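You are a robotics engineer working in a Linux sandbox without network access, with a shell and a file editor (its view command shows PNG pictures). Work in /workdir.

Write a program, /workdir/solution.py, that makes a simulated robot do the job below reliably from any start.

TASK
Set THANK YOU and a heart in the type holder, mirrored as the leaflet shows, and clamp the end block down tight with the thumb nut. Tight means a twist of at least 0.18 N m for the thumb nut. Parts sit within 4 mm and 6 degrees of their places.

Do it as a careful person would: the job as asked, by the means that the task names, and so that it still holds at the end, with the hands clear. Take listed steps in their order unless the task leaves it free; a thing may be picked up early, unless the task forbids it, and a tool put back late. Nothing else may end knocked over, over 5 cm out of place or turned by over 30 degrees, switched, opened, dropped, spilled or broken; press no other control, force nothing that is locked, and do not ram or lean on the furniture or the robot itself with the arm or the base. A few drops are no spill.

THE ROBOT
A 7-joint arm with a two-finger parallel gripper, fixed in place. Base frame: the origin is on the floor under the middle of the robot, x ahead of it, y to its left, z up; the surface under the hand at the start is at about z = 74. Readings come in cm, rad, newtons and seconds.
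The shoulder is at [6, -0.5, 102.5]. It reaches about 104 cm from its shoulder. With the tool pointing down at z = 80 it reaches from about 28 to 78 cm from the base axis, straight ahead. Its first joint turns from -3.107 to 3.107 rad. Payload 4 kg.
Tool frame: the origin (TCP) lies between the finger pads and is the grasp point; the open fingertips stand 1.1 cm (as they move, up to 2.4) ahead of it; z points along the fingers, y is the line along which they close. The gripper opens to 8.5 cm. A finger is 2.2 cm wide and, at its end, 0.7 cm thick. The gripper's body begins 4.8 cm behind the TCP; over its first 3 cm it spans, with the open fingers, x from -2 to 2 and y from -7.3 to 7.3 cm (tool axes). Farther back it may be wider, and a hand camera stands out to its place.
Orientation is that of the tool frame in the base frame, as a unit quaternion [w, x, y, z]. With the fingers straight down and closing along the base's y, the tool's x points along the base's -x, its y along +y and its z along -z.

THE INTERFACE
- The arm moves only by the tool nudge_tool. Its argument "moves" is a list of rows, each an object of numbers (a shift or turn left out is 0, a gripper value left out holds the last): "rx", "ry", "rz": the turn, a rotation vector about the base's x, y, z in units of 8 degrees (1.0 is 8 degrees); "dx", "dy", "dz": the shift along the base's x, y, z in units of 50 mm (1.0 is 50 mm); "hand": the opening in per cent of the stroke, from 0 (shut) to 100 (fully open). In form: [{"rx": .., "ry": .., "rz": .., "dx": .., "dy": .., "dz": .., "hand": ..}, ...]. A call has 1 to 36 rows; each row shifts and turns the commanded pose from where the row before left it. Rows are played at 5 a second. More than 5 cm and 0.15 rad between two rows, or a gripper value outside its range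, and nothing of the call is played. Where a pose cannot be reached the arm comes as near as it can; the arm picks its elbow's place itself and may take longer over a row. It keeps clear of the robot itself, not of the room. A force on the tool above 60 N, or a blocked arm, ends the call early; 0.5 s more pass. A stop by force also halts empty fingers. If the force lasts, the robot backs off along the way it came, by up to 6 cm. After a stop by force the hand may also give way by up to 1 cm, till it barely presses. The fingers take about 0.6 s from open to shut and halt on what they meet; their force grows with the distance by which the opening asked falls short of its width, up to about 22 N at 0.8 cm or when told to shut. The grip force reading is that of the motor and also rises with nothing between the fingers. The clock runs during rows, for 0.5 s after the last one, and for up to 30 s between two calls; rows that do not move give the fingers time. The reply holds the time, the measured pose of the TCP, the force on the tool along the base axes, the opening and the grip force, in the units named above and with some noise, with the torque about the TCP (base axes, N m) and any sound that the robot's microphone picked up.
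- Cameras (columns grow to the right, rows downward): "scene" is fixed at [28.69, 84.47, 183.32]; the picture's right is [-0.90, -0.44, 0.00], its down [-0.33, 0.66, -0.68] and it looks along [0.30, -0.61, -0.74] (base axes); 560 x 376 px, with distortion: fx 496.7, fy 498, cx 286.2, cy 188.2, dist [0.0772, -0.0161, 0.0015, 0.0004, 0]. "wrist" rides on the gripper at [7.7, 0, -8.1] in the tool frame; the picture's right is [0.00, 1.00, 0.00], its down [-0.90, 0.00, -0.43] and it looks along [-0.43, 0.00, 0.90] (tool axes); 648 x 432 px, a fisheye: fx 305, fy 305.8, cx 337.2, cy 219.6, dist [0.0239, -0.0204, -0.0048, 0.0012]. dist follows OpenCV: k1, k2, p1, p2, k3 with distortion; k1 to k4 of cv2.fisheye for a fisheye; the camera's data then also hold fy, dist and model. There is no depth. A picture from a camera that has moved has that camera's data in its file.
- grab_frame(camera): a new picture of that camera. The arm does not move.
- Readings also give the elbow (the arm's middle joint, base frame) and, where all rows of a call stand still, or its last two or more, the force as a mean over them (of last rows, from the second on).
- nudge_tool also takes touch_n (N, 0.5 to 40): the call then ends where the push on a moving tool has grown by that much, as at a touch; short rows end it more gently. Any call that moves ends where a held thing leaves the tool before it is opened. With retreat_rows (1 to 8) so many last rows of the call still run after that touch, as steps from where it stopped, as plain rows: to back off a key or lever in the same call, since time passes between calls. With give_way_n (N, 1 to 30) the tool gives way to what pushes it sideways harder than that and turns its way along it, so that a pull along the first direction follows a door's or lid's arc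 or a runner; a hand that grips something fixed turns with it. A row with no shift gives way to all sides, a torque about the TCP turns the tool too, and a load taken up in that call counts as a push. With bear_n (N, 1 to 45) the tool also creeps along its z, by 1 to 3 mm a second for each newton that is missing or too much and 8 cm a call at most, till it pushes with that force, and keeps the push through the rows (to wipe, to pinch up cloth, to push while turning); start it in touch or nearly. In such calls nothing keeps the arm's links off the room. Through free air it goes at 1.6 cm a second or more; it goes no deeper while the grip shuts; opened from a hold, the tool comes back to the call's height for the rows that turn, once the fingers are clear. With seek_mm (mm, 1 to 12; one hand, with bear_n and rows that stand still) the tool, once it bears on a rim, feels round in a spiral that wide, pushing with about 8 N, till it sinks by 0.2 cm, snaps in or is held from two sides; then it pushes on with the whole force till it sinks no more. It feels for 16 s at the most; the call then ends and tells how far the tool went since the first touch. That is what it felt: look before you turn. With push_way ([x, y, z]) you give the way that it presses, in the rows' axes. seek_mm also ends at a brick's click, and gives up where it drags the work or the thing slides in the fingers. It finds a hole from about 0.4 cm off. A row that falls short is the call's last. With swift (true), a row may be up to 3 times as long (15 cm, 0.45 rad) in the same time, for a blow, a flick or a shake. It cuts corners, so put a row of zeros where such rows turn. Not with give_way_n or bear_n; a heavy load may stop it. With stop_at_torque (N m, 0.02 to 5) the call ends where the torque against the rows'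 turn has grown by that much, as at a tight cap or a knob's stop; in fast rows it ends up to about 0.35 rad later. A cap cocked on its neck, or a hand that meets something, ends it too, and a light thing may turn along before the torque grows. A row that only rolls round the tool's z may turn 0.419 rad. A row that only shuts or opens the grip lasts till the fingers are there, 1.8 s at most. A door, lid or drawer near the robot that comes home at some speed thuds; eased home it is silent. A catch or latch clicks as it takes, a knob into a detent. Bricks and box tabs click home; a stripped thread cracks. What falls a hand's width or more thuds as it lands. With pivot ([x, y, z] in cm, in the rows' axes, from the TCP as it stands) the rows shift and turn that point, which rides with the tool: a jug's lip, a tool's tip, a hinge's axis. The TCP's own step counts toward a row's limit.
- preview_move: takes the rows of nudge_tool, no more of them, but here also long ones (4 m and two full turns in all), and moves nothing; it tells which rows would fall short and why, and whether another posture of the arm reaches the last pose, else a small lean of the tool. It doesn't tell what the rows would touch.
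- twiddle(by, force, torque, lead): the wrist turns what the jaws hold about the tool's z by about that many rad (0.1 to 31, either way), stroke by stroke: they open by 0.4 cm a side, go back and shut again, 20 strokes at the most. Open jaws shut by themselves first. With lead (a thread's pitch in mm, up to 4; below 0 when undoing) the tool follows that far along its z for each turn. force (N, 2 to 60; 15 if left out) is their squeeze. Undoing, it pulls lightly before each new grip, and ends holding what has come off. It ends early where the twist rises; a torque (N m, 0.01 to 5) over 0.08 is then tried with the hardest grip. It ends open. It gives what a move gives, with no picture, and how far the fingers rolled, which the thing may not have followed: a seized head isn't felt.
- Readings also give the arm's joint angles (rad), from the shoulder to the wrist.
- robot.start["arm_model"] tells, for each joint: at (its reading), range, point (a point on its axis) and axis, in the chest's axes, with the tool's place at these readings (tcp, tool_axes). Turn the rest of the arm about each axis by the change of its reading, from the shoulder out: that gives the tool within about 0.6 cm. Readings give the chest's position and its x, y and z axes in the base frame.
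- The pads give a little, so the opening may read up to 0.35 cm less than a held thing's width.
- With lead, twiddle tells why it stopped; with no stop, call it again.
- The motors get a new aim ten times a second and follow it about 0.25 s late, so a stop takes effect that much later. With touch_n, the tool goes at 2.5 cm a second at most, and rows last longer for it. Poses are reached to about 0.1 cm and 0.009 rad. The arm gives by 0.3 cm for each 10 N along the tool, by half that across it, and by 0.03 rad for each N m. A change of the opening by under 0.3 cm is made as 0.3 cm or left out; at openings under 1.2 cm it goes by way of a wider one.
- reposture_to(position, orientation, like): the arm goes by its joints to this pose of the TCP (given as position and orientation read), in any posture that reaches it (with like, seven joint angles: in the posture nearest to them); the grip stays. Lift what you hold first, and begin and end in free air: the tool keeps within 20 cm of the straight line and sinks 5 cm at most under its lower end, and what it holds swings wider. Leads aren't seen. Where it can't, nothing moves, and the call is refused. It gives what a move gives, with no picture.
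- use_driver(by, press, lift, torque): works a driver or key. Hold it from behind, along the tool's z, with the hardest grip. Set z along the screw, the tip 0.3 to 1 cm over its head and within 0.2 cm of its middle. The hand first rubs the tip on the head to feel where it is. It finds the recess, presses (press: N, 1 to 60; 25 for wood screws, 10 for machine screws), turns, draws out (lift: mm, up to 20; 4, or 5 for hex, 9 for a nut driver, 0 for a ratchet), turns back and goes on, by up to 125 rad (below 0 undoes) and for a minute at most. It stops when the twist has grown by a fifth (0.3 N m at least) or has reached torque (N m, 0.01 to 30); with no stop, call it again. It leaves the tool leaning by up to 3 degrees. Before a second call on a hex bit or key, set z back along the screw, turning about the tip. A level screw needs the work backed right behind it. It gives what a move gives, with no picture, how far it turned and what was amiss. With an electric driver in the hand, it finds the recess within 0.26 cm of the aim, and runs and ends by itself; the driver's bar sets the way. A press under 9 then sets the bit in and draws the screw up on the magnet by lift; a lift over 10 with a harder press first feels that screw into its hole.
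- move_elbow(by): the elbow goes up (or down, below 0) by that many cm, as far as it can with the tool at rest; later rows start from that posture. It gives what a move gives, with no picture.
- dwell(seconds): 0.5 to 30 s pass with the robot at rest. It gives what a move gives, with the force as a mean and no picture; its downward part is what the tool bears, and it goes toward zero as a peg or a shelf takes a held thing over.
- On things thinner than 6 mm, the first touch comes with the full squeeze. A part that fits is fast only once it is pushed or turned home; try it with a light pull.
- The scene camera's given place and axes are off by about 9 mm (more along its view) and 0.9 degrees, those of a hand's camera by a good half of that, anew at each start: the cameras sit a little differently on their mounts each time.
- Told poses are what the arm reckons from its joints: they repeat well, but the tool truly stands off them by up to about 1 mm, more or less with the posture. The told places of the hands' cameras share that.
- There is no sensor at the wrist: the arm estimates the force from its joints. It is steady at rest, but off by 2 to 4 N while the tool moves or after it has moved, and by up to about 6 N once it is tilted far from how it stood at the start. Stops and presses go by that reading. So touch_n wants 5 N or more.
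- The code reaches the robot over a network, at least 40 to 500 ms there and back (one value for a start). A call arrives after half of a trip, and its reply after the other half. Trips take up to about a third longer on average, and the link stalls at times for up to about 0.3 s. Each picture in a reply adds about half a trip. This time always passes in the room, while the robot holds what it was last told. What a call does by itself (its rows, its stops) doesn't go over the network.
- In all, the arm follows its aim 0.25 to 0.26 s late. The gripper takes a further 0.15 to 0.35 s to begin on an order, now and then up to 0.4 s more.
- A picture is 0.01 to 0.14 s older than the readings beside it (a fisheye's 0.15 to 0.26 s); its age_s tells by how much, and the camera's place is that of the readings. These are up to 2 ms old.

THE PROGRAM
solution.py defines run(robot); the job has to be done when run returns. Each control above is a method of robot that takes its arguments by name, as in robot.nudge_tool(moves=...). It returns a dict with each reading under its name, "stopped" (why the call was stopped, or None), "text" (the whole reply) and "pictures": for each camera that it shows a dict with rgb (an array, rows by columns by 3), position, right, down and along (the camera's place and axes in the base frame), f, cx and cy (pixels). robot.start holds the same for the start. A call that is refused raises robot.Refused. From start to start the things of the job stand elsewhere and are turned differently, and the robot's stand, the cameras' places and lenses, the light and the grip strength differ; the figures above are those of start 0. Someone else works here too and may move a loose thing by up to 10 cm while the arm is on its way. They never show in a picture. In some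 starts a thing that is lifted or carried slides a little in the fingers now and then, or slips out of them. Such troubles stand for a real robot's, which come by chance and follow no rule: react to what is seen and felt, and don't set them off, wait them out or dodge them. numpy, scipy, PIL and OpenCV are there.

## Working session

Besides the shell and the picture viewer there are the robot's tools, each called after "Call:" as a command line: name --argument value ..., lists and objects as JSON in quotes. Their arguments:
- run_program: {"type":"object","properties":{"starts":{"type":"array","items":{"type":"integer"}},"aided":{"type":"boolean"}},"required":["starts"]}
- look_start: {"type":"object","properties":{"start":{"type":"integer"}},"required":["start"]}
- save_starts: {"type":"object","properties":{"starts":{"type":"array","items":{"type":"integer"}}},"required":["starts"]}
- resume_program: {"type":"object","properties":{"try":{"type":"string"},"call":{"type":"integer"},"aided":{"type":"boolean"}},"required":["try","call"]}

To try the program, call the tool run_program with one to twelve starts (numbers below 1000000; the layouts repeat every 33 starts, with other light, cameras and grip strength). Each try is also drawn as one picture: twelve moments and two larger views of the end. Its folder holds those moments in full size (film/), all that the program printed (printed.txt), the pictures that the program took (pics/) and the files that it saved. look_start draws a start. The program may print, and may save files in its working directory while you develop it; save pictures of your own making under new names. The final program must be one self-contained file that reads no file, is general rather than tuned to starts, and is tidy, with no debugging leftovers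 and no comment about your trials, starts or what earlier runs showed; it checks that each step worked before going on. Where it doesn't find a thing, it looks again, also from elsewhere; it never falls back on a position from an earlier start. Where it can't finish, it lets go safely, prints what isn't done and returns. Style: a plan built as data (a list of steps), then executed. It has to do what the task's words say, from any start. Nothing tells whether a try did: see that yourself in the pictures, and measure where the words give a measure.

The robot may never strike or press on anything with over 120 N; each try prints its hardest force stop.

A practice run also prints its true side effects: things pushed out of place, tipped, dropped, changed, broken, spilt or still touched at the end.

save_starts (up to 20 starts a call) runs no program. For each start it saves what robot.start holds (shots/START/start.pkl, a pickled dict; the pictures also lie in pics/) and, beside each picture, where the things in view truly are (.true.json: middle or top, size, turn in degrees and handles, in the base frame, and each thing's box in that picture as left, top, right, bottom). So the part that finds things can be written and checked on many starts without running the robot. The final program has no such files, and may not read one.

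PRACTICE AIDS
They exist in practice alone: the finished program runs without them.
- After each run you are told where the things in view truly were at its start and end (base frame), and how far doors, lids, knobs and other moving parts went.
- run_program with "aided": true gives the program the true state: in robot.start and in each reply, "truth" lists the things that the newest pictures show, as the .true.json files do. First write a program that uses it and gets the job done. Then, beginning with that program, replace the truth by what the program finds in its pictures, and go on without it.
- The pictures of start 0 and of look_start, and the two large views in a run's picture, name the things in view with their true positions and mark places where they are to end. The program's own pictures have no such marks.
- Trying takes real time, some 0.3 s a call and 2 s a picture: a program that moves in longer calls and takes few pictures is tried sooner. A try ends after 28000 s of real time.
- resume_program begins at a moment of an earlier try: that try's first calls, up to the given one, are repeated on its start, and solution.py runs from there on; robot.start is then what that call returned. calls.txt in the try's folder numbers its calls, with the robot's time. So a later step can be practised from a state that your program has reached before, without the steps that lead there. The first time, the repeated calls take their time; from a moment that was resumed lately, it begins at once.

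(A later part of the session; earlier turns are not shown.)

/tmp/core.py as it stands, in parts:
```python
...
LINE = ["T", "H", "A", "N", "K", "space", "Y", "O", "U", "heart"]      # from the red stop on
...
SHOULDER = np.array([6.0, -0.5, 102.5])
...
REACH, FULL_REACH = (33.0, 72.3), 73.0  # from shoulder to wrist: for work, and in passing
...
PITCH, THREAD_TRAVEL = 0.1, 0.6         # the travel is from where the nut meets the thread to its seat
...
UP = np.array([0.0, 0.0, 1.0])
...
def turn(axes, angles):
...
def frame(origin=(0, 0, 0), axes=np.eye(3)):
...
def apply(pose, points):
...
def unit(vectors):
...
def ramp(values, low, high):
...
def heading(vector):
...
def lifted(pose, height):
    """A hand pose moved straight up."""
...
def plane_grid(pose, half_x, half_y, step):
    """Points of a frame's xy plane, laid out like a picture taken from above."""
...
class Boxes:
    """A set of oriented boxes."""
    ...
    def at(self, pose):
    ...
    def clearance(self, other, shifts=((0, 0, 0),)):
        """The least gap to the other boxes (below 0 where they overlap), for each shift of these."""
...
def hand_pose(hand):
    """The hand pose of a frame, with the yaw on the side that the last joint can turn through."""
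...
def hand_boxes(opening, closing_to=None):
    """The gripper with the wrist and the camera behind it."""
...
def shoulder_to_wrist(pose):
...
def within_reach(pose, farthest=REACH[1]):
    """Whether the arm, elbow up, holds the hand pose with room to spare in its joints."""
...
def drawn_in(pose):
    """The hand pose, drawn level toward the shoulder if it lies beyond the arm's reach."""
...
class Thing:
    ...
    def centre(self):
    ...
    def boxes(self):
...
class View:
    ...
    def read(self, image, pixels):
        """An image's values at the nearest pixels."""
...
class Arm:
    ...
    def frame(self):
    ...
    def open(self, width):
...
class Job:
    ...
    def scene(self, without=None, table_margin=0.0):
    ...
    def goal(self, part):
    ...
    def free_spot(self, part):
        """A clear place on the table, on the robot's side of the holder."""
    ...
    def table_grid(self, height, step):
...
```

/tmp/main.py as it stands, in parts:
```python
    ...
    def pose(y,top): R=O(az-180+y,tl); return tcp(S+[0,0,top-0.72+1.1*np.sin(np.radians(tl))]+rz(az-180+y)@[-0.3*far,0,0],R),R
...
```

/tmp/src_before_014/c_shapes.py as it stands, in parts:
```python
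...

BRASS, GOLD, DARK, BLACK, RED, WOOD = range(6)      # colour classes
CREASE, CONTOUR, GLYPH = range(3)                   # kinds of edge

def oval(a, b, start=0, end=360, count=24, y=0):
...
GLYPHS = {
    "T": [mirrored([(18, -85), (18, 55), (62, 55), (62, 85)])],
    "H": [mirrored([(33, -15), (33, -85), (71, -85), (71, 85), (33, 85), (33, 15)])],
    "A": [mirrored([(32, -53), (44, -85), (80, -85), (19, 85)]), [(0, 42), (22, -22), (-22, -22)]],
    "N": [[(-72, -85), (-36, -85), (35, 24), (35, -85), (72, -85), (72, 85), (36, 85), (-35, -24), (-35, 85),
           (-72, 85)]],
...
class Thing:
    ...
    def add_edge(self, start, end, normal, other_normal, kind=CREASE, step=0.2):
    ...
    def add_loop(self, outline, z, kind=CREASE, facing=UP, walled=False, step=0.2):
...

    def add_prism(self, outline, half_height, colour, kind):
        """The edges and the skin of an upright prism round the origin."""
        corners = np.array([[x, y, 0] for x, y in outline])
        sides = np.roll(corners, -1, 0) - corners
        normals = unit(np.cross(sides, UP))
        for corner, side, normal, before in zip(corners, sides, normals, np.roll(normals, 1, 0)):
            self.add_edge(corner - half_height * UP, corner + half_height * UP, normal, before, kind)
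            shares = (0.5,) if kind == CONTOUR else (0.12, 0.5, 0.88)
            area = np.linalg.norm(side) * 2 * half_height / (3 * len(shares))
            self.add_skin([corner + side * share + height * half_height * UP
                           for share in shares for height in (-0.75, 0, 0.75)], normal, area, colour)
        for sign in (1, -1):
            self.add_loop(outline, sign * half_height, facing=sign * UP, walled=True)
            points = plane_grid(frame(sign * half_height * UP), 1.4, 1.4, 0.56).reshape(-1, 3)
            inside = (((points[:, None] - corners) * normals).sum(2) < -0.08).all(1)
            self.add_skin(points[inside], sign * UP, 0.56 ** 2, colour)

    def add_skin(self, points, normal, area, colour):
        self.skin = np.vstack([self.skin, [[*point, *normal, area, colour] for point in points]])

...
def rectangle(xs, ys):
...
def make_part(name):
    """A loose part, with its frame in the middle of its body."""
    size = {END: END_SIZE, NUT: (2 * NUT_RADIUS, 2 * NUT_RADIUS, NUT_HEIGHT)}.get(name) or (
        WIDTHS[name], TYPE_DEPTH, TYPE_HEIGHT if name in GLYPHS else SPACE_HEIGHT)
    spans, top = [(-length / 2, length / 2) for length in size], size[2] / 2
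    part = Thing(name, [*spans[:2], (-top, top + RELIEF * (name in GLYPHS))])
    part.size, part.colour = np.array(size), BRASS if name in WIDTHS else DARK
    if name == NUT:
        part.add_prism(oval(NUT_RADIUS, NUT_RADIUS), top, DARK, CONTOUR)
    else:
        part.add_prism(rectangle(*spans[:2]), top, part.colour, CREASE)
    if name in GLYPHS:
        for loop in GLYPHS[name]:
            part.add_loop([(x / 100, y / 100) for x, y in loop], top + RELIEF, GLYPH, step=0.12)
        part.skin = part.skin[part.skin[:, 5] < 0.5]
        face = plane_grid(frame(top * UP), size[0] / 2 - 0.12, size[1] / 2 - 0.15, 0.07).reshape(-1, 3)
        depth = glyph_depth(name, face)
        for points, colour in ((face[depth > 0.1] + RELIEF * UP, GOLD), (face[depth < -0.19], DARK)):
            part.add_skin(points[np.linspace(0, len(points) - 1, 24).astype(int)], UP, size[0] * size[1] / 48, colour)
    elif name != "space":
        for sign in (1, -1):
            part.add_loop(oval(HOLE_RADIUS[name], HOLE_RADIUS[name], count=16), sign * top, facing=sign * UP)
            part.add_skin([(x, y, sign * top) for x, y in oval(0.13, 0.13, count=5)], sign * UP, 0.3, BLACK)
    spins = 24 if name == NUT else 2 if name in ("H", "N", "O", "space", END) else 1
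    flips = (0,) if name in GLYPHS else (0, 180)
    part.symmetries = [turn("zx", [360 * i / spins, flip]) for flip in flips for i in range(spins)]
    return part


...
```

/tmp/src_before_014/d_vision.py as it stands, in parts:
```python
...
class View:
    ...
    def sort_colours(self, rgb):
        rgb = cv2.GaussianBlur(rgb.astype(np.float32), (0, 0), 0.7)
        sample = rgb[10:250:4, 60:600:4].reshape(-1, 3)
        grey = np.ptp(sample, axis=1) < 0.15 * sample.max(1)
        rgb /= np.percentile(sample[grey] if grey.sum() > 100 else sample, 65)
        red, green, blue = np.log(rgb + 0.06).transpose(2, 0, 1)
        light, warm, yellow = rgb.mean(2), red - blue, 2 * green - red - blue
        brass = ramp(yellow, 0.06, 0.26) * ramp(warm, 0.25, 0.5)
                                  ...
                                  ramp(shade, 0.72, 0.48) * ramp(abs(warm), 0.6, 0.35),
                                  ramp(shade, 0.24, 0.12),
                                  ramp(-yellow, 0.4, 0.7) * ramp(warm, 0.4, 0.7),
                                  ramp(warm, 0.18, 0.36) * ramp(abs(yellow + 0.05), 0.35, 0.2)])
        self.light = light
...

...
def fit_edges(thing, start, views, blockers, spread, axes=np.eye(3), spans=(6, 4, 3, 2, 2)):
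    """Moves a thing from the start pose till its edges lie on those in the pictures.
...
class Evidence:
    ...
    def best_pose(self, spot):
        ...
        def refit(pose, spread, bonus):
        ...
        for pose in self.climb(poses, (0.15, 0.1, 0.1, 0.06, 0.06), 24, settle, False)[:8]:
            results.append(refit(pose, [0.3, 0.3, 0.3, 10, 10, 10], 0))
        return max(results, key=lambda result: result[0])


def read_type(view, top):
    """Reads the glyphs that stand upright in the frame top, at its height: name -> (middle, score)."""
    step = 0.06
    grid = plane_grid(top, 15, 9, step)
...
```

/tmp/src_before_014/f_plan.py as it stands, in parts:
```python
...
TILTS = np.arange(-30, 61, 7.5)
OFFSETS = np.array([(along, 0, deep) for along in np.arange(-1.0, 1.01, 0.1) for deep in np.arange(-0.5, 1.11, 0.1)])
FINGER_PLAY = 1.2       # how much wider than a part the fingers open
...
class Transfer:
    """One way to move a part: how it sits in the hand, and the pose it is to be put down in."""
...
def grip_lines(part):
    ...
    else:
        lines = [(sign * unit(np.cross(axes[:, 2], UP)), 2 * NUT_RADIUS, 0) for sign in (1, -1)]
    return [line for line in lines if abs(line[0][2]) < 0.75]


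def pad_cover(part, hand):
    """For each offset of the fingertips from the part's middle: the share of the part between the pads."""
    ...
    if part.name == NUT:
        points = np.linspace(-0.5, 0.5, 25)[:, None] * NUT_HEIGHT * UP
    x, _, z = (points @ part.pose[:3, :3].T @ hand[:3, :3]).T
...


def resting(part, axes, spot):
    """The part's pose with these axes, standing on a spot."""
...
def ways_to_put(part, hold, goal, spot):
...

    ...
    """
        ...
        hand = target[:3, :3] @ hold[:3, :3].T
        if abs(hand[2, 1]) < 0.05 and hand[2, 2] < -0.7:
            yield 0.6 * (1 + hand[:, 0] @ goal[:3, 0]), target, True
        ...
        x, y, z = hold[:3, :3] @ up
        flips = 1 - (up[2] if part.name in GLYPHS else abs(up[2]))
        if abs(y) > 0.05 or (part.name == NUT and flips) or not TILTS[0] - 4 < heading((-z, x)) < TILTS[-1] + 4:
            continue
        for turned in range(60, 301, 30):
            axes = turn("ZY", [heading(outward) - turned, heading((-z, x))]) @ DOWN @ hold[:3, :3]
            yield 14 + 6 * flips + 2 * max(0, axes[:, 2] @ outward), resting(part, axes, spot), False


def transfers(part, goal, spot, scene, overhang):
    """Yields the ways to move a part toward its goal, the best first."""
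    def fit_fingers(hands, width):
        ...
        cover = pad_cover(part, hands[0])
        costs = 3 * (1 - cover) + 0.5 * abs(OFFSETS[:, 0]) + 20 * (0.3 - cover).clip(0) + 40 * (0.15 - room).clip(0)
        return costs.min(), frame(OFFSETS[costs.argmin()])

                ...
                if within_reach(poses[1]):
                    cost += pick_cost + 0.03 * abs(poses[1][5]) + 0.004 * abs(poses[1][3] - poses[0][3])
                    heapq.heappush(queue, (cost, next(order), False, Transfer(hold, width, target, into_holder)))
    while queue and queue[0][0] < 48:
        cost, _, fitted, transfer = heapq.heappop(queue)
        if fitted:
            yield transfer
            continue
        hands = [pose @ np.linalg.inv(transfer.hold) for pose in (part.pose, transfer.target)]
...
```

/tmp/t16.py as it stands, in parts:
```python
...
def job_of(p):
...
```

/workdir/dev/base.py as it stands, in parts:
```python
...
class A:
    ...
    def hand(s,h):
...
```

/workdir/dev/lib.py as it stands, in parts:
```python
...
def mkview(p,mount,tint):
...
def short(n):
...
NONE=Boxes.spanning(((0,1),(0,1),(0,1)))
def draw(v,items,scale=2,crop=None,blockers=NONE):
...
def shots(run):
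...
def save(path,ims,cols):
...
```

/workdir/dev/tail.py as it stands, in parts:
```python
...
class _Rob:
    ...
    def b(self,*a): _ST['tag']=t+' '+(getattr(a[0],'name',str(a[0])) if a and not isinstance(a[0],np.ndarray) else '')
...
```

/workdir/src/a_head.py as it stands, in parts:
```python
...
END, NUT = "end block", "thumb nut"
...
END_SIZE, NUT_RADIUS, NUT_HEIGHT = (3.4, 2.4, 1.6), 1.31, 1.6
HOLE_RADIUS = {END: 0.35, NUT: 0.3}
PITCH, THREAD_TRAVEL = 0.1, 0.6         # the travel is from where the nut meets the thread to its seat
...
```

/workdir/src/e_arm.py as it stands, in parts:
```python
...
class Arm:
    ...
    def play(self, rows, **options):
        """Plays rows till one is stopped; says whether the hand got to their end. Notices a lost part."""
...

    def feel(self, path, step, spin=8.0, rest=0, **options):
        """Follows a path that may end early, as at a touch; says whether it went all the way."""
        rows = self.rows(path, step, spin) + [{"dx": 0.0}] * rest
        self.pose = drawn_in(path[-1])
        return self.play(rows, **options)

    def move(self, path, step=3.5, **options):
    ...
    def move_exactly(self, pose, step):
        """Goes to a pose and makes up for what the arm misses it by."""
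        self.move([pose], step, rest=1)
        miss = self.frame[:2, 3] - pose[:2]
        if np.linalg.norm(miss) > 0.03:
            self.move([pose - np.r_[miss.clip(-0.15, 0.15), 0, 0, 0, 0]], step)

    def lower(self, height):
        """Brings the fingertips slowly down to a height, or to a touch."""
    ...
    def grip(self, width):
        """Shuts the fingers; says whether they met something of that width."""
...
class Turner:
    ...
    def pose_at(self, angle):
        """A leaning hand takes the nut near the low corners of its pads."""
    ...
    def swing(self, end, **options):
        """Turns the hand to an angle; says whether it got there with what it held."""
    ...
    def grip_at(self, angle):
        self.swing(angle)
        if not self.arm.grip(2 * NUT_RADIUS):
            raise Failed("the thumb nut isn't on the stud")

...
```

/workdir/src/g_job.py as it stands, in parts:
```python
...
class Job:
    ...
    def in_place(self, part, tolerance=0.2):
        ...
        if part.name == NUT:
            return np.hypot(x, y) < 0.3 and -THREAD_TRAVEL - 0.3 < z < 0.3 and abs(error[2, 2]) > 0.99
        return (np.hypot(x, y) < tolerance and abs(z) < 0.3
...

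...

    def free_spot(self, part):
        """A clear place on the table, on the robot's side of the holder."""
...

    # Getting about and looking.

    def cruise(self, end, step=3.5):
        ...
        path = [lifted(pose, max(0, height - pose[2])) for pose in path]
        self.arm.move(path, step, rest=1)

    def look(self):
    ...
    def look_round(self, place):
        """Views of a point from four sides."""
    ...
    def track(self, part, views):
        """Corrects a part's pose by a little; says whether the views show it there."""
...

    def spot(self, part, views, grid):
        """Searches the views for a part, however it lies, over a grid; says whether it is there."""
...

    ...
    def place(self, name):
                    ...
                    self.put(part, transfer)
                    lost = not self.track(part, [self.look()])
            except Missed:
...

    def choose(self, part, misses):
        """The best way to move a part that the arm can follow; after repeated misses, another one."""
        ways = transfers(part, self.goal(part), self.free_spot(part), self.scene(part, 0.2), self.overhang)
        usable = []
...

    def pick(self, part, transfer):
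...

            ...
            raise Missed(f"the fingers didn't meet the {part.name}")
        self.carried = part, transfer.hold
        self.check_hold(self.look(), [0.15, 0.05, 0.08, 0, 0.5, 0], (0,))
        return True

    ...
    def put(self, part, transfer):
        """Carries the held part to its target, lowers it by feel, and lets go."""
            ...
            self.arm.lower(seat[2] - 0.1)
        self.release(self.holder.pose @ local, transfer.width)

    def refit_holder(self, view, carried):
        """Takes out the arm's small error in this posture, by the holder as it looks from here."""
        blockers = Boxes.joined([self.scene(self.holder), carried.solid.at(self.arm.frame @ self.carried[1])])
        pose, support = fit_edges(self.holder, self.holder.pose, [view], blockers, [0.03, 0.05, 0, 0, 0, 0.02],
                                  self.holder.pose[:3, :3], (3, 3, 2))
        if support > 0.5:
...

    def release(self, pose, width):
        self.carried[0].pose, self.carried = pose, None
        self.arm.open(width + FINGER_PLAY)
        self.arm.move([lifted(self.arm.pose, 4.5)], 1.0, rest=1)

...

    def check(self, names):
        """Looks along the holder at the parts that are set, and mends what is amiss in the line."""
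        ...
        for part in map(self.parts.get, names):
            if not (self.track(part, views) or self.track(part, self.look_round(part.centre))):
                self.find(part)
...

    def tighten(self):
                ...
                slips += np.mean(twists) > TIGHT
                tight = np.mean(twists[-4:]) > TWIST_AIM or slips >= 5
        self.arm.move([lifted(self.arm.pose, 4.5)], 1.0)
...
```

```bash
cd /workdir && sed -n '/PLACE N/,/PLACE K/p' runs/014_start55/log.txt | grep -v preview | sed -E 's/ +/ /g; s/up\[[^]]*\]//' | cut -c1-150 | head -24; grep -E "stroke|release" runs/014_start51/log.txt | tail -n +13 | head -4 | cut -c1-150; grep -E "track thumb" runs/014_start51/log.txt | cut -c1-150
cat > /tmp/t18.py <<'EOF'
exec(open('/tmp/t16.py').read().split("if __name__")[0])
def truepose(p,part,est):
    t=[x for x in p['truth'] if short(x['name'])==part.name]
    return t[0] if t else None
if __name__=='__main__':
    S=shots(sys.argv[1]); ims=[]
    for i,p in enumerate(S):
        if p['carried'] and p['carried'][0]==sys.argv[2]:
            J=job_of(p); part=J.parts[sys.argv[2]]; v=mkview(p,p['mount'],p['tint']); pose=v.H@p['carried'][1]
            ims.append(draw(v,[(part,pose,(0,255,0))],4,(pose[:3,3],45)))
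    save('/tmp/o.png',ims[:8],4)
EOF
python /tmp/t18.py 014_start55 N
```

```text
[180] PLACE N call 91 shot 30 cpu 59
[180] choose [ 55.57 2.31 75.48 -68.98 0. 0. ] -> [ 72.94 23.47 76.18 -90.01 0. 0. ] True w 2.4 hold [-0.3 0. -0.05]
[183] track N True sup 0.96 lk 0.92 [55.64 2.02 75.53] y-69.2  TRUE [55.8, 2.0, 75.7] y-69.0 t0
[187] hold [-0.3 0. -0.05] d [0. 0. 0.] ang 0.0 est [55.64 1.32 75.48] TRUE [55.5, 1.9, 75.7] y-70.0 t0
[193] hold [-0.27 -0.04 0.55] d [ 0.03 -0.04 0.6 ] ang 2.8 est [72.87 22.87 78.62] TRUE [72.9, 23.5, 79.4] y-91.0 t0
[193] holder [73. 27.22 74.03] 0.71
[201] release err [-0.05 -0.03 -0.1 ] goal [73. 23.16 76.23] [0.4, 0.5, 0.2] TRUE [73.0, 23.7, 77.0] y-90.0 t3
[204] track N False sup 0.29 lk -0.25 [73.01 23.18 76.23] y-90.5  TRUE [73.0, 23.8, 76.4] y-90.0 t0
[204] SEARCH N [73. 23.16 76.23] call 107 shot 34
[218] track T True sup 0.83 lk 0.19 [72.95 17.68 76.23] y-89.9  TRUE [73.0, 17.7, 76.4] y-90.0 t0
[218] track H True sup 0.85 lk 0.36 [72.89 19.32 76.23] y-90.0  TRUE [73.0, 19.3, 76.4] y-90.0 t0
[218] track A True sup 0.81 lk 0.47 [72.9 21.21 76.23] y-90.5  TRUE [73.0, 21.2, 76.4] y-90.0 t0
[218] track thumb nut True sup 0.82 lk 0.87 [64.73 28.5 74.84] y-58.7  TRUE [64.7, 28.5, 74.8] y-107.0 t0
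[218] cand N [72.5 23.7 75. ] 1.47 [72.93 23.85 76.23] y-90.7 
[218] cand N [72.8 23.7 77.5] 1.47 [72.93 23.85 76.23] y-90.7 
[218] spot N True [72.93 23.85 76.23] y-90.7  TRUE [73.0, 23.8, 76.4] y-90.0 t0
[218] choose [ 72.93 24.15 76.18 -90.73 0. 0. ] -> [ 73. 23.46 76.18 -90.02 0. 0. ] True w 2.4 hold [-0.3 0. -0.05]
[230] track N True sup 0.92 lk 0.76 [72.94 23.81 76.23] y-90.0  TRUE [73.0, 23.8, 76.4] y-90.0 t0
[234] hold [-0.3 0. -0.05] d [0. 0. 0.] ang 0.0 est [72.92 23.15 76.27] TRUE [72.9, 23.8, 76.4] y-90.0 t1
[236] hold [-0.24 0.01 0.6 ] d [0.06 0.01 0.65] ang 2.9 est [72.86 22.92 78.65] TRUE [72.9, 23.6, 79.4] y-90.0 t1
[236] holder [72.94 27.21 74.03] 0.82
[244] release err [-0.03 -0.02 -0.11] goal [72.93 23.16 76.23] [0.4, 0.7, -1.4] TRUE [72.9, 23.7, 76.9] y-90.0 t3
[247] track N False sup 0.37 lk -0.34 [72.92 23.09 76.23] y-87.8  TRUE [73.0, 23.8, 76.4] y-90.0 t0
[247] SEARCH N [72.93 23.16 76.23] call 133 shot 42
[602]   release err [-0.01 -0.13  0.05] goal [72.9  26.43 75.79] [-0.8, -1.7, 1.8] TRUE [72.9, 26.4, 76.2] y90.0 t1
[630]   release err [-0.04 -0.1  -0.13] goal [72.9  26.41 77.99] [0.8, -0.7, 2.0] TRUE [72.9, 26.4, 78.2] y61.0 t0
[643]   stroke True lean 2 45 turned 90 TRUE [72.9, 26.4, 78.2] y-28.0 t0
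[671]   stroke False lean 2 45 turned 329 TRUE [72.9, 26.4, 78.1] y95.0 t0
[611]   track thumb nut True sup 0.66 lk 0.82 [63.69 15.84 74.59] y-37.8 up[ 0.  0. -1.] TRUE [63.7, 15.8, 74.8] y56.0 t0
[633]   track thumb nut True sup 0.62 lk 0.62 [72.89 26.39 77.99] y-29.8 up[-0.  0. -1.] TRUE [72.9, 26.4, 78.2] y61.0 t0
[1345]   track thumb nut False sup 0.39 lk 0.14 [72.76 26.42 77.39] y-89.8 up[0. 0. 1.] TRUE [72.8, 26.4, 77.6] y32.0 t0
[1359]   track thumb nut True sup 0.62 lk 0.09 [72.74 26.39 77.39] y-89.1 up[0. 0. 1.] TRUE [72.8, 26.4, 77.6] y32.0 t0
```

```bash
cd /workdir && cat > /tmp/t19.py <<'EOF'
exec(open('/tmp/t16.py').read().split("if __name__")[0])
S=shots('014_start55'); ims=[]
for i,c in [(103,[64.7,28.5,74.8]),(104,[64.7,28.5,74.8]),(105,[72.9,36.4,79.6]),(110,[57.8,23.85,74.8]),(111,[57.8,23.85,74.8]),(114,[57.8,23.85,74.8]),(116,[72.8,36.4,79.6]),(117,[73,36.4,77.6])]:
    p=S[i]; v=mkview(p,p['mount'],p['tint']); print(i,p['tag'])
    ims.append(draw(v,[],4,(np.array(c),45)))
save('/tmp/o.png',ims,4)
EOF
python /tmp/t19.py
```

```text
103 pick thumb nut
104 pick thumb nut
105 put thumb nut
110 search thumb nut
111 search thumb nut
114 pick thumb nut
116 put thumb nut
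117 place thumb nut
```

View /tmp/o.png

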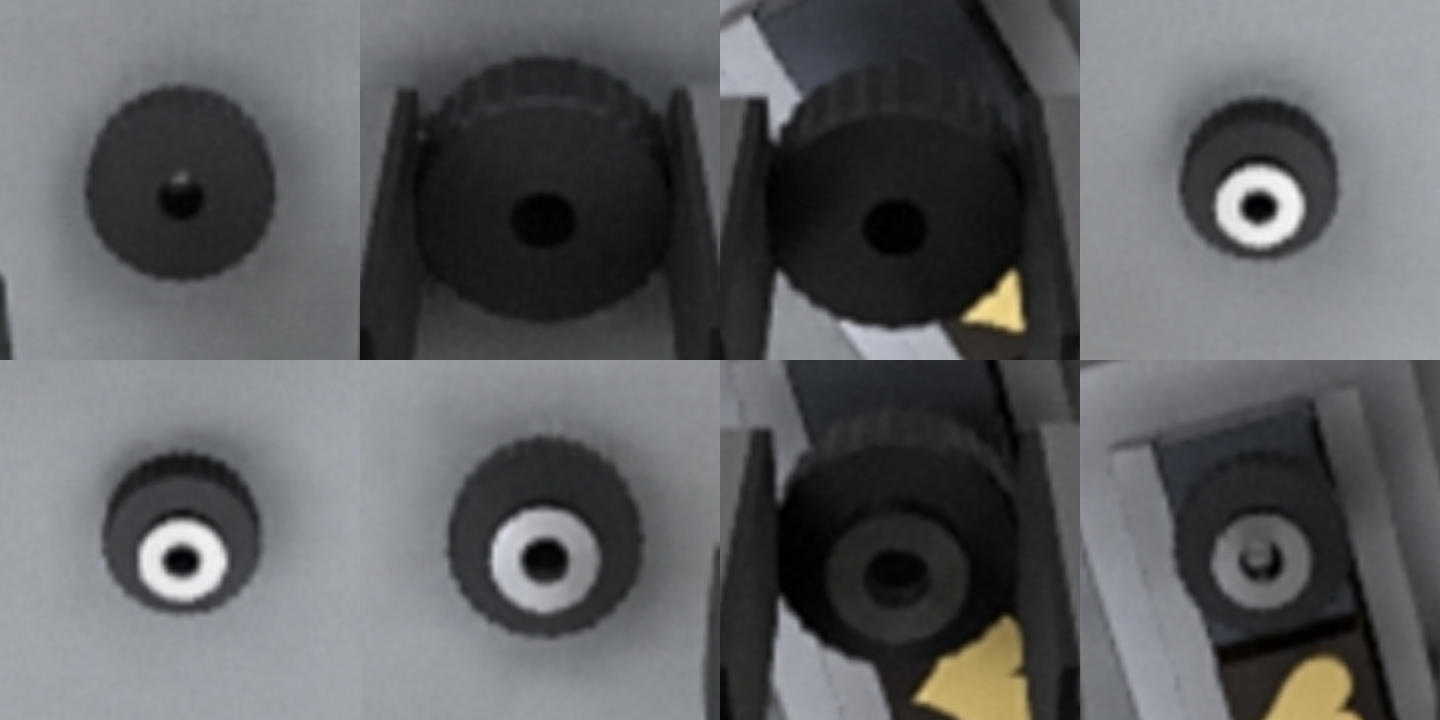

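```bash
cd /workdir && python - <<'EOF'
def sub(path, old, new):
    s=open(path).read()
    assert s.count(old)==1, (path, old, s.count(old))
    open(path,'w').write(s.replace(old,new))
sub('src/a_head.py','''HOLE_RADIUS =''','''BOSS_RADIUS, BOSS_HEIGHT = 0.7, 0.4     # the bright collar under the nut's black knob
HOLE_RADIUS =''')
p='src/c_shapes.py'
sub(p,"BRASS, GOLD, DARK, BLACK, RED, WOOD = range(6)      # colour classes\nCREASE, CONTOUR, GLYPH = range(3)                   # kinds","BRASS, GOLD, DARK, BLACK, PALE, RED, WOOD = range(7)    # colour classes\nCREASE, CONTOUR, GLYPH = range(3)                       # kinds")
s=open(p).read()
a=s.index('    def add_prism'); b=s.index('    def add_skin')
s=s[:a]+'''    def add_prism(self, outline, bottom, top, colour, kind):
        """The edges and the skin of an upright prism round the z axis."""
        corners, rise = np.array([[x, y, bottom] for x, y in outline]), (top - bottom) * UP
        sides = np.roll(corners, -1, 0) - corners
        normals = unit(np.cross(sides, UP))
        for corner, side, normal, before in zip(corners, sides, normals, np.roll(normals, 1, 0)):
            self.add_edge(corner, corner + rise, normal, before, kind)
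            shares = (0.5,) if kind == CONTOUR else (0.12, 0.5, 0.88)
            area = np.linalg.norm(side) * rise[2] / (3 * len(shares))
            self.add_skin([corner + side * along + rise * up for along in shares for up in (0.125, 0.5, 0.875)],
                          normal, area, colour)
        for z, facing in ((top, UP), (bottom, -UP)):
            self.add_loop(outline, z, facing=facing, walled=True)
            points = plane_grid(frame(z * UP), 1.4, 1.4, 0.56).reshape(-1, 3)
            inside = (((points[:, None] - corners) * normals).sum(2) < -0.08).all(1)
            self.add_skin(points[inside], facing, 0.56 ** 2, colour)

'''+s[b:]
open(p,'w').write(s)
sub(p,'''        part.add_prism(oval(NUT_RADIUS, NUT_RADIUS), top, DARK, CONTOUR)
    else:
        part.add_prism(rectangle(*spans[:2]), top, part.colour, CREASE)
''','''        part.add_prism(oval(NUT_RADIUS, NUT_RADIUS), BOSS_HEIGHT - top, top, DARK, CONTOUR)
        part.skin = part.skin[(part.skin[:, 5] > -0.5) | (np.hypot(*part.skin[:, :2].T) > BOSS_RADIUS + 0.3)]
        part.add_loop(oval(BOSS_RADIUS, BOSS_RADIUS), -top, facing=-UP)
        part.add_skin([(x, y, -top) for x, y in oval(0.52, 0.52, count=8)], -UP, 0.3, PALE)
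    else:
        part.add_prism(rectangle(*spans[:2]), -top, top, part.colour, CREASE)
''')
sub(p,"flips = (0,) if name in GLYPHS else (0, 180)","flips = (0, 180) if name in (\"space\", END) else (0,)")
sub('src/d_vision.py','''                                  ramp(shade, 0.24, 0.12),
''','''                                  ramp(shade, 0.24, 0.12),
                                  ramp(shade, 0.4, 0.65),
''')
EOF
cat > /tmp/t20.py <<'EOF'
exec(open('/tmp/t16.py').read().split("if __name__")[0])
S=shots('014_start55')
V=[mkview(p,p['mount'],p['tint']) for p in S[106:115]]; J=job_of(S[114]); z=J.table+0.8
U=[mkview(p,p['mount'],p['tint']) for p in S[103:104]]+[mkview(p,p['mount'],p['tint']) for p in S[:103] if p['tag'].startswith('search')]
for BOSS_HEIGHT in (0.2,0.3,0.4,0.5,0.6):
    out=[]
    for BOSS_RADIUS in (0.65,0.7,0.75,0.8):
        n=make_part(NUT); q,s=fit_edges(n,frame([57.83,23.85,z],turn('x',180)),V,NONE,[.3,.3,0,0,0,0]); out.append(s)
    q2,s2=fit_edges(n,frame([64.7,28.5,z]),U,NONE,[.3,.3,0,0,0,0])
    print(BOSS_HEIGHT,np.array(out),q[:3,3],'upright',round(s2,2),len(U))
EOF
python /tmp/t20.py
```

```text
0.2 [0.55 0.66 0.68 0.59] [57.84 23.85 74.83] upright 0.76 17
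0.3 [0.59 0.7  0.71 0.63] [57.84 23.85 74.83] upright 0.77 17
0.4 [0.66 0.77 0.79 0.7 ] [57.84 23.86 74.83] upright 0.82 17
0.5 [0.73 0.84 0.86 0.77] [57.83 23.86 74.83] upright 0.88 17
0.6 [0.74 0.85 0.87 0.78] [57.83 23.86 74.83] upright 0.9 17
```

```bash
cd /workdir && sed -i 's/for BOSS_HEIGHT in (.*):/for BOSS_HEIGHT in (0.5,0.55,0.6,0.65,0.7,0.8):/; s/for BOSS_RADIUS in (.*):/for BOSS_RADIUS in (0.7,0.73,0.76):/' /tmp/t20.py && python /tmp/t20.py && cat >> /tmp/t20.py <<'EOF'
BOSS_HEIGHT,BOSS_RADIUS=0.6,0.73; n=make_part(NUT); q,s=fit_edges(n,frame([57.83,23.85,z],turn('x',180)),V,NONE,[.3,.3,0,0,0,0])
save('/tmp/o.png',[draw(v,[(n,q,(0,255,0))],5,(q[:3,3],32)) for v in V[:4]]+[draw(v,[],5,(q[:3,3],32)) for v in V[:4]],4)
EOF
python /tmp/t20.py >/dev/null
```

```text
0.5 [0.84 0.86 0.85] [57.84 23.86 74.83] upright 0.88 17
0.55 [0.86 0.87 0.87] [57.83 23.86 74.83] upright 0.89 17
0.6 [0.85 0.87 0.86] [57.83 23.85 74.83] upright 0.9 17
0.65 [0.83 0.85 0.85] [57.83 23.85 74.83] upright 0.89 17
0.7 [0.8  0.82 0.82] [57.83 23.85 74.83] upright 0.88 17
0.8 [0.73 0.76 0.75] [57.83 23.85 74.83] upright 0.83 17
```

```bash
cd /workdir && python - <<'EOF'
def sub(path, old, new):
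    s=open(path).read()
    assert s.count(old)==1, (path, old, s.count(old))
    open(path,'w').write(s.replace(old,new))
sub('src/a_head.py',"BOSS_RADIUS, BOSS_HEIGHT = 0.7, 0.4     #","BOSS_RADIUS, BOSS_HEIGHT = 0.73, 0.6    #")
sub('src/c_shapes.py',"oval(0.52, 0.52, count=8)","oval(0.53, 0.53, count=8)")
p='src/f_plan.py'
sub(p,"points = np.linspace(-0.5, 0.5, 25)[:, None] * NUT_HEIGHT * UP","points = np.linspace(BOSS_HEIGHT - NUT_HEIGHT / 2, NUT_HEIGHT / 2, 25)[:, None] * UP")
sub(p,'''        flips = 1 - (up[2] if part.name in GLYPHS else abs(up[2]))
        if abs(y) > 0.05 or (part.name == NUT and flips) or not TILTS[0] - 4 < heading((-z, x)) < TILTS[-1] + 4:
''','''        flips = 1 - max(up @ symmetry[:, 2] for symmetry in part.symmetries)
        if abs(y) > 0.05 or not TILTS[0] - 4 < heading((-z, x)) < TILTS[-1] + 4:
''')
EOF
cat > /tmp/t21.py <<'EOF'
exec(open('/tmp/t16.py').read().split("if __name__")[0])
exec(open('/workdir/src/f_plan.py').read().replace("            yield transfer\n","            transfer.cost=cost; yield transfer\n"))
S=shots('014_start68'); J=job_of(S[-1]); p=J.parts['space']; print(p.pose,J.table)
n=0
for r in transfers(p,J.goal(p),J.free_spot(p),J.scene(p,0.2),J.overhang):
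    if abs(r.target[2,2])>0.9:
        h=p.pose@np.linalg.inv(r.hold)
        k=np.argmin(np.linalg.norm(OFFSETS+r.hold[:3,3],axis=1)); sw=hand_boxes(r.width+1.2,r.width-.3)
        print(round(r.cost,1),hand_pose(h),hand_pose(r.target@np.linalg.inv(r.hold)),r.into_holder,r.hold[:3,3],pad_cover(p,h)[k],sw.at(h).clearance(J.scene(p,0.2)),sw.at(r.target@np.linalg.inv(r.hold)).clearance(J.scene(p,0.2))); n+=1
        if n>5: break
EOF
python /tmp/t21.py
```

```text
[[-0.    0.98  0.2  57.01]
 [-0.    0.2  -0.98  9.79]
 [-1.    0.    0.   74.5 ]
 [ 0.    0.    0.    1.  ]] 73.94561307439395
21.5 [  56.97    9.98   74.96 -258.6     0.     60.  ] [  73.02   15.73   76.29 -270.06    0.    -30.  ] True [-0.3  0.   0.4] 0.24428924082727826 [-0.14] [-0.2]
22.2 [ 57.01   9.79  75.3  -78.6    0.    60.  ] [ 56.85  10.58  74.89 -78.6    0.   -30.  ] False [-0.7 -0.   0.4] 0.16916188633576598 [0.2] [0.2]
22.2 [  57.01    9.78   75.3  -258.6     0.     60.  ] [  57.17    9.     74.89 -258.6     0.    -30.  ] False [-0.7  0.   0.4] 0.169161886335766 [0.2] [0.2]
22.3 [  56.95   10.12   74.88 -258.6     0.     52.5 ] [  73.02   15.81   76.43 -270.06    0.    -37.5 ] True [-0.1  0.   0.5] 0.1859299786697704 [-0.14] [-0.19]
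22.3 [ 57.05   9.6   74.96 -78.6    0.    60.  ] [  73.02   15.73   76.29 -270.06    0.    -30.  ] True [-0.3 -0.   0.4] 0.24428924082727818 [-0.14] [-0.2]
22.3 [ 57.01   9.79  75.3  -78.6    0.    60.  ] [ 56.48  10.39  74.89 -48.6    0.   -30.  ] False [-0.7 -0.   0.4] 0.16916188633576598 [0.2] [0.2]
```

```bash
cd /workdir && python - <<'EOF'
def sub(path, old, new):
    s=open(path).read()
    assert s.count(old)==1, (path, old, s.count(old))
    open(path,'w').write(s.replace(old,new))
p='src/f_plan.py'
sub(p,"yield 14 + 6 * flips +","yield 14 + 12 * flips +")
sub(p,'''        costs = 3 * (1 - cover) + 0.5 * abs(OFFSETS[:, 0]) + 20 * (0.3 - cover).clip(0) + 40 * (0.15 - room).clip(0)
''','''        costs = (np.interp(cover, (0, 0.12, 0.3, 1), (40, 6, 2.1, 0)) + np.interp(room, (-1, -0.1, 0.15), (200, 10, 0))
                 + 0.5 * abs(OFFSETS[:, 0]))
''')
sub(p,'''                    cost += pick_cost + 0.03 * abs(poses[1][5]) + 0.004 * abs(poses[1][3] - poses[0][3])
''','''                    cost += pick_cost + 0.03 * abs(poses[1][5]) + 0.004 * abs(poses[1][3] - poses[0][3])
                    cost += ramp(np.linalg.norm(shoulder_to_wrist(poses[1])), REACH[1] - 3, REACH[1])
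''')
sub(p,"queue[0][0] < 48","queue[0][0] < 80")
EOF
cat > /tmp/t22.py <<'EOF'
exec(open('/tmp/t16.py').read().split("if __name__")[0])
import time
exec(open('/workdir/src/f_plan.py').read().replace("            yield transfer\n","            transfer.cost=cost; yield transfer\n"))
rng=np.random.default_rng(int(sys.argv[1])); L={r:shots(r) for r in ('014_start55','014_start41','014_start47')}
L={r:[p for p in S if p['tag']=='pick T'][0] for r,S in L.items()}
for it in range(int(sys.argv[2])):
    r=list(L)[it%3]; J=job_of(L[r]); name=rng.choice(sys.argv[3].split(',')); name={'e':END,'n':NUT}.get(name,name); p=J.parts[name]
    order=LINE+[END,NUT]
    for n in order[:order.index(name)]: J.parts[n].pose=J.goal(J.parts[n])
    face=[(0,0),(90,0),(-90,0),(0,90),(0,-90),(180,0),(180,0)][rng.integers(7)]
    while True:
        p.pose=resting(p,turn('z',rng.uniform(0,360))@turn('xy',face),np.array([rng.uniform(52,80),rng.uniform(-10,50),J.table]))
        sc=J.scene(p); sc=Boxes(sc.centres[1:],sc.axes[1:],sc.halves[1:])
        if p.boxes().clearance(sc)>0.3: break
    out=[f"{name[:5]} {face} {p.centre[:2].round()}"]; t=time.time()
    for k in range(7):
        r=next(transfers(p,J.goal(p),J.free_spot(p),J.scene(p,0.2),J.overhang),None)
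        if r is None: out.append('NONE'); break
        hs=[q@np.linalg.inv(r.hold) for q in (p.pose,r.target)]; a,b=map(hand_pose,hs); sw=hand_boxes(r.width+1.2,r.width-.3)
        room=min(sw.at(h).clearance(J.scene(p,0.2))[0] for h in hs)
        out.append(f"t{a[5]:.0f}>{b[5]:.0f} c{r.cost:.0f}"+(f" ROOM{room:.2f}" if room<0 else '')); p.pose=r.target
        if r.into_holder: break
    else: out.append('LOOP')
    print(' | '.join(out),'%.0fs'%(time.time()-t))
EOF
python /tmp/t22.py 0 26 T,space,heart,K,O,e,n,n,n
```

```text
thumb (0, -90) [53. -9.] | t45>-45 c3 0s
space (180, 0) [78. 39.] | t23>23 c14 ROOM-0.10 0s
thumb (0, 0) [53. 34.] | t0>0 c0 1s
thumb (90, 0) [67.  8.] | t53>-37 c4 0s
O (-90, 0) [55. 30.] | t-30>60 c19 | t0>0 c2 1s
O (0, -90) [63. 50.] | t7>7 c28 | t60>-30 c8 0s
thumb (180, 0) [56. 33.] | t60>-30 c32 | t45>-45 c4 1s
thumb (0, 90) [66. 43.] | t22>22 c27 | t45>-45 c4 0s
T (180, 0) [61. 13.] | t-30>60 c30 | t60>-30 c18 | t0>-0 c2 1s
heart (180, 0) [74.  4.] | t-30>60 c30 | t60>-30 c18 | t15>15 c4 1s
thumb (180, 0) [74.  4.] | t60>-30 c32 | t45>-45 c4 1s
thumb (0, 0) [58. -5.] | t0>0 c0 1s
end b (0, -90) [71.  2.] | t60>-30 c15 0s
thumb (180, 0) [55. 28.] | t60>-30 c32 | t45>-45 c4 1s
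thumb (180, 0) [79. 20.] | t60>-30 c32 | t45>-45 c3 1s
T (-90, 0) [80. 47.] | t30>30 c32 | t0>0 c27 | t0>0 c27 | t0>0 c27 | t0>0 c27 | t0>0 c27 | t0>0 c27 | LOOP 2s
T (0, 90) [78. -3.] | t-30>60 c19 | t0>0 c2 0s
space (180, 0) [79. -9.] | t8>7 c3 0s
space (180, 0) [79. -1.] | t8>8 c4 0s
O (180, 0) [75. 19.] | t-30>60 c31 | t60>-30 c18 | t0>-0 c2 1s
heart (90, 0) [78.  6.] | t60>-30 c19 | t0>0 c2 0s
K (0, 90) [78. -8.] | t60>-30 c23 | t0>0 c3 0s
thumb (180, 0) [53. 33.] | t60>-30 c32 | t45>-45 c4 1s
heart (0, 0) [66. 46.] | t15>15 c3 0s
heart (0, 0) [54. 11.] | t15>15 c4 0s
heart (0, 90) [77.  4.] | t0>0 c27 | t60>-30 c18 | t0>0 c3 1s
```

```bash
cd /workdir && python - <<'EOF'
def sub(path, old, new):
    s=open(path).read()
    assert s.count(old)==1, (path, old, s.count(old))
    open(path,'w').write(s.replace(old,new))
p='src/f_plan.py'
sub(p,"2 * max(0, axes[:, 2] @ outward)","3 * abs(axes[:, 2] @ outward)")
sub(p,"if abs(hand[2, 1]) < 0.05 and hand[2, 2] < -0.7:","if abs(hand[2, 1]) < 0.05 and TILTS[0] - 4 < heading((-hand[2, 2], hand[2, 0])) < 46:")
EOF
python /tmp/t22.py 1 150 T,H,A,space,space,heart,K,O,e,e,n,n,n > /tmp/o.txt; grep -cE "." /tmp/o.txt; grep -E "LOOP|NONE|ROOM" /tmp/o.txt; awk -F'|' '{print NF-1}' /tmp/o.txt | sort | uniq -c; grep -E "^(space|end)" /tmp/o.txt | grep -v "(180\|(0, 0)" | head -14
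```

```text
150
space (180, 0) [75. 48.] | t22>22 c14 ROOM-0.10 0s
space (0, -90) [56. 47.] | t60>-30 c22 ROOM-0.12 0s
space (0, 90) [65. 42.] | t60>-30 c22 ROOM-0.12 0s
thumb (0, 90) [70. 47.] | NONE 0s
     50 1
     58 2
     38 3
      4 4
space (-90, 0) [75. 15.] | t-30>60 c19 | t0>0 c2 1s
end b (0, 90) [73. 22.] | t0>-0 c27 | t60>-30 c15 0s
end b (0, 90) [54. 28.] | t60>-30 c15 0s
space (0, -90) [62. 23.] | t60>-30 c22 | t0>0 c2 1s
end b (-90, 0) [55. 34.] | t60>-30 c19 | t0>0 c4 1s
end b (90, 0) [58. 40.] | t60>-30 c19 | t23>23 c10 1s
end b (0, 90) [66. 48.] | t60>-30 c15 0s
space (0, -90) [56. 47.] | t60>-30 c22 ROOM-0.12 0s
space (0, -90) [78. -9.] | t-30>60 c23 | t0>0 c2 1s
end b (90, 0) [65. 40.] | t60>-30 c19 | t0>0 c4 1s
space (0, 90) [70. 13.] | t0>0 c31 | t60>-30 c22 | t0>0 c2 3s
space (0, 90) [78. 41.] | t-30>-30 c35 | t60>-30 c22 | t0>-0 c2 1s
space (-90, 0) [79.  6.] | t8>8 c27 | t60>-30 c19 | t0>-0 c2 1s
space (0, 90) [65. 42.] | t60>-30 c22 ROOM-0.12 0s
```

```bash
cd /workdir && python - <<'EOF'
def sub(path, old, new):
    s=open(path).read()
    assert s.count(old)==1, (path, old, s.count(old))
    open(path,'w').write(s.replace(old,new))
p='src/f_plan.py'
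sub(p,'''        lines = [(sign * unit(np.cross(axes[:, 2], UP)), 2 * NUT_RADIUS, 0) for sign in (1, -1)]
''','''        lines = [(sign * line, width, cost) for sign in (1, -1) for line, width, cost in (
            (unit(np.cross(axes[:, 2], UP)), 2 * NUT_RADIUS, 0), (axes[:, 2], NUT_HEIGHT, 3.0))]
''')
p='src/e_arm.py'
sub(p,'''    def feel(self, path, step, spin=8.0, rest=0, **options):
        """Follows a path that may end early, as at a touch; says whether it went all the way."""
        rows = self.rows(path, step, spin) + [{"dx": 0.0}] * rest
        self.pose = drawn_in(path[-1])
        return self.play(rows, **options)
''','''    def feel(self, path, step, settle=False, **options):
        """Follows a path that may end early, as at a touch; says whether it went all the way.

        Rows are relative, so small errors add up; after settling, later rows count from the measured pose.
        """
        rows = self.rows(path, step, 8) + [{"dx": 0.0}] * settle
        self.pose = drawn_in(path[-1])
        arrived = self.play(rows, **options)
        if settle:
            self.pose = hand_pose(self.frame)
        return arrived
''')
sub(p,'''        self.move([pose], step, rest=1)
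        miss = self.frame[:2, 3] - pose[:2]
        if np.linalg.norm(miss) > 0.03:
            self.move([pose - np.r_[miss.clip(-0.15, 0.15), 0, 0, 0, 0]], step)
''','''        self.move([pose], step, settle=True)
        if np.linalg.norm(self.pose[:2] - pose[:2]) > 0.03:
            self.move([pose], step)
''')
sub(p,'''        self.swing(angle)
        if not self.arm.grip(2 * NUT_RADIUS):''','''        self.swing(angle)
        self.arm.move_exactly(self.pose_at(angle), 1.0)
        if not self.arm.grip(2 * NUT_RADIUS):''')
p='src/g_job.py'
sub(p,"self.arm.move(path, step, rest=1)","self.arm.move(path, step, settle=True)")
sub(p,"1.0, rest=1)","1.0, settle=True)")
sub(p,'''        self.carried = part, transfer.hold
''','''        hold = transfer.hold.copy()
        hold[[0, 2], 3] = apply(np.linalg.inv(self.arm.frame), part.centre)[[0, 2]]
        self.carried = part, hold
''')
sub(p,"return np.hypot(x, y) < 0.3 and -THREAD_TRAVEL - 0.3 < z < 0.3 and abs(error[2, 2]) > 0.99","return np.hypot(x, y) < 0.3 and -THREAD_TRAVEL - 0.3 < z < 0.3 and error[2, 2] > 0.99")
sub(p,"slips >= 5","slips >= 3")
s=open(p).read()
a=s.index('    def free_spot'); b=s.index('    # Getting about')
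s=s[:a]+'''    def free_spots(self, part):
        """Places on the table, on the robot's side of the holder, the clearest and handiest first."""
        spots = apply(self.holder.pose, [(x, y, 0) for x in range(-24, 1, 3) for y in (-7, -10, -13, -16, -19)])
        things = self.scene(part)
        things = Boxes(things.centres[1:], things.axes[1:], things.halves[1:])
        room = part.solid.at(frame(UP)).clearance(things, spots)
        return spots[np.argsort(0.2 * abs(np.linalg.norm(spots[:, :2] - SHOULDER[:2], axis=1) - 52) - room.clip(0, 9))]

'''+s[b:]
a=s.index('    def release('); b=s.index('    def check(')
s=s[:a]+'''    def set_aside(self):
        """Sets the carried part down on the table as it is held, turned to where the arm has room for that."""
        part, hold = self.carried
        for spot, turned in itertools.product(self.free_spots(part), (0, 45, -45, 90, -90)):
            target = resting(part, turn("z", turned) @ (self.arm.frame @ hold)[:3, :3], spot)
            if within_reach(hand_pose(target @ np.linalg.inv(hold))):
                return self.put(part, Transfer(hold, self.arm.opening, target, False))

    def let_go(self):
        """Leaves the hand empty and clear of the things."""
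        try:
            if self.carried and self.arm.gripped:
                self.set_aside()
        except (Missed, self.arm.robot.Refused):
            self.arm.pose = hand_pose(self.arm.frame)
        if self.carried:
            part, hold = self.carried
            part.pose, self.carried = self.arm.frame @ hold, None
            if self.arm.gripped:
                self.arm.gripped = None
                self.arm.lower(self.table + 1)
        self.arm.open(self.arm.opening + 0.6 if self.arm.opening > 0.5 else 0)
        self.arm.feel([lifted(self.arm.pose, max(0.5, self.table + 8 - self.arm.pose[2]))], 1.0)

'''+s[b:]
open(p,'w').write(s)
sub(p,"self.free_spot(part), self.scene(part, 0.2)","self.free_spots(part)[0], self.scene(part, 0.2)")
sub(p,'''        self.release(self.holder.pose @ local, transfer.width)
''','''        self.release(self.holder.pose @ local, transfer.width)

    def release(self, pose, width):
        self.carried[0].pose, self.carried = pose, None
        self.arm.open(width + FINGER_PLAY)
        self.arm.move([lifted(self.arm.pose, 4.5)], 1.0, settle=True)
''')
sub(p,"lost = not self.track(part, [self.look()])","lost = not self.confirm(part, [self.look()])")
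sub(p,"if not (self.track(part, views) or self.track(part, self.look_round(part.centre))):","if not self.confirm(part, views):")
sub(p,'''    def spot(self, part, views, grid):''','''    def confirm(self, part, views):
        """Whether a part is where it is thought to be, by these views or else by new ones from all round."""
        return self.track(part, views) or self.track(part, self.look_round(part.centre))

    def spot(self, part, views, grid):''')
p='src/d_vision.py'
sub(p,'''            results.append(refit(pose, [0.3, 0.3, 0.3, 10, 10, 10], 0))
        return max(results, key=lambda result: result[0])
''','''            results.append(refit(pose, [0.3, 0.3, 0.3, 10, 10, 10], 0))
        score, pose = max(results, key=lambda result: result[0])
        up = pose[:3, :3] @ pose[2, :3].round()
        if np.linalg.norm(up - UP) < 0.1:
            pose = frame(pose[:3, 3], Rotation.align_vectors([UP], [up])[0].as_matrix() @ pose[:3, :3])
        return score, pose
''')
EOF
sed -i 's/J.free_spot(p)/J.free_spots(p)[0]/' /tmp/t22.py /tmp/t21.py; grep -n "rest=\|spin=" src/*; ./build.sh; python /tmp/t17.py; python -c "
import scipy; print(scipy.__version__)
from scipy.spatial.transform import Rotation
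import numpy as np
print(Rotation.align_vectors([[0,0,1.]],[[0.05,0.02,0.998]])[0].as_rotvec())"
```

```text
1520 solution.py
[ 4.07  0.14 73.  ] 4081 10 46 3.704357385635376
1.16.1
[ 0.02002066 -0.05005166  0.        ]
```

```bash
cd /workdir && cat > /tmp/t23.py <<'EOF'
exec(open('/tmp/t16.py').read().split("if __name__")[0])
def both(J,c,V):
    p=J.parts[NUT]; return ' '.join('%.2f/%.2f'%score(J,p,frame(c,turn('x',f)),V)[:2] for f in (0,180))
for d in sorted(glob.glob('/workdir/runs/014_*')):
    S=shots(d.split('/')[-1]); k=[i for i,p in enumerate(S) if p['tag']=='pick T'][0]; J=job_of(S[k]); p=J.parts[NUT]
    V=[mkview(q,J.mount,J.tint) for q in S[1:k] if q['tag'].split()[0] in('sweep','holder')]
    c=p.centre.copy(); p.pose=None; ok=J.spot(p,V,J.table_grid(0.8,0.3))
    out=[d[-2:],ok,p.centre-c,p.pose[2,:3],'far',both(J,p.centre,V)]
    for q in S:
        if q['tag'] in('pick thumb nut','place thumb nut') and not q['carried'] and len(out)<14:
            J=job_of(q); out+=[q['tag'][:5],both(J,J.parts[NUT].centre,[mkview(q,J.mount,J.tint)])]
    print(*out)
S=shots('014_start55'); J=job_of(S[106]); p=J.parts[NUT]
for a in (106,110,118):
    V=[mkview(q,J.mount,J.tint) for q in S[a:a+4]]; p.pose=None; c=[57.8,23.8,75] if a<118 else [73,36.4,75]
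    print(J.spot(p,V,plane_grid(frame(c),14,14,.3)),p.pose is not None and (p.centre,p.pose[2,:3]))
EOF
python /tmp/t23.py
```

```text
41 True [-0.   -0.01 -0.  ] [-0. -0.  1.] far 0.75/0.30 0.47/0.04 pick  0.75/0.80 0.44/-0.28 place 0.85/0.01 0.44/-0.81
42 True [ 0.03 -0.05  0.  ] [0. 0. 1.] far 0.79/0.40 0.38/0.04 pick  0.78/0.83 0.46/-0.08 place 0.71/0.55 0.28/-0.24
44 True [-0.01 -0.    0.  ] [0. 0. 1.] far 0.82/0.53 0.53/-0.08 pick  0.83/0.79 0.44/-0.15 place 0.76/0.35 0.40/-0.57
46 True [0.01 0.   0.  ] [0. 0. 1.] far 0.84/0.32 0.38/0.08 pick  0.83/0.76 0.45/-0.09 place 0.70/0.45 0.36/-0.43
47 True [ 0.01 -0.01  0.01] [-0. -0.  1.] far 0.83/0.80 0.39/-0.16 pick  0.86/0.86 0.46/0.02 place 0.76/0.57 0.34/-0.24Traceback (most recent call last):
  File "/tmp/t23.py", line 7, in <module>
    c=p.centre.copy(); p.pose=None; ok=J.spot(p,V,J.table_grid(0.8,0.3))
      ^^^^^^^^
  File "<string>", line 314, in centre
TypeError: 'NoneType' object is not subscriptable
```

```bash
cd /workdir && sed -i "s/    c=p.centre.copy(); p.pose=None; ok=J.spot(p,V,J.table_grid(0.8,0.3))/    c=np.zeros(3) if p.pose is None else p.centre.copy(); p.pose=None; ok=J.spot(p,V,J.table_grid(0.8,0.3))\n    if not ok: print(d,'not spotted'); continue/; s/glob('\/workdir\/runs\/014_\*'))/glob('\/workdir\/runs\/014_*'))[5:]/" /tmp/t23.py && python /tmp/t23.py
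```

```text
Traceback (most recent call last):
  File "/tmp/t23.py", line 12, in <module>
    J=job_of(q); out+=[q['tag'][:5],both(J,J.parts[NUT].centre,[mkview(q,J.mount,J.tint)])]
                                           ^^^^^^^^^^^^^^^^^^^
  File "<string>", line 314, in centre
TypeError: 'NoneType' object is not subscriptable
```

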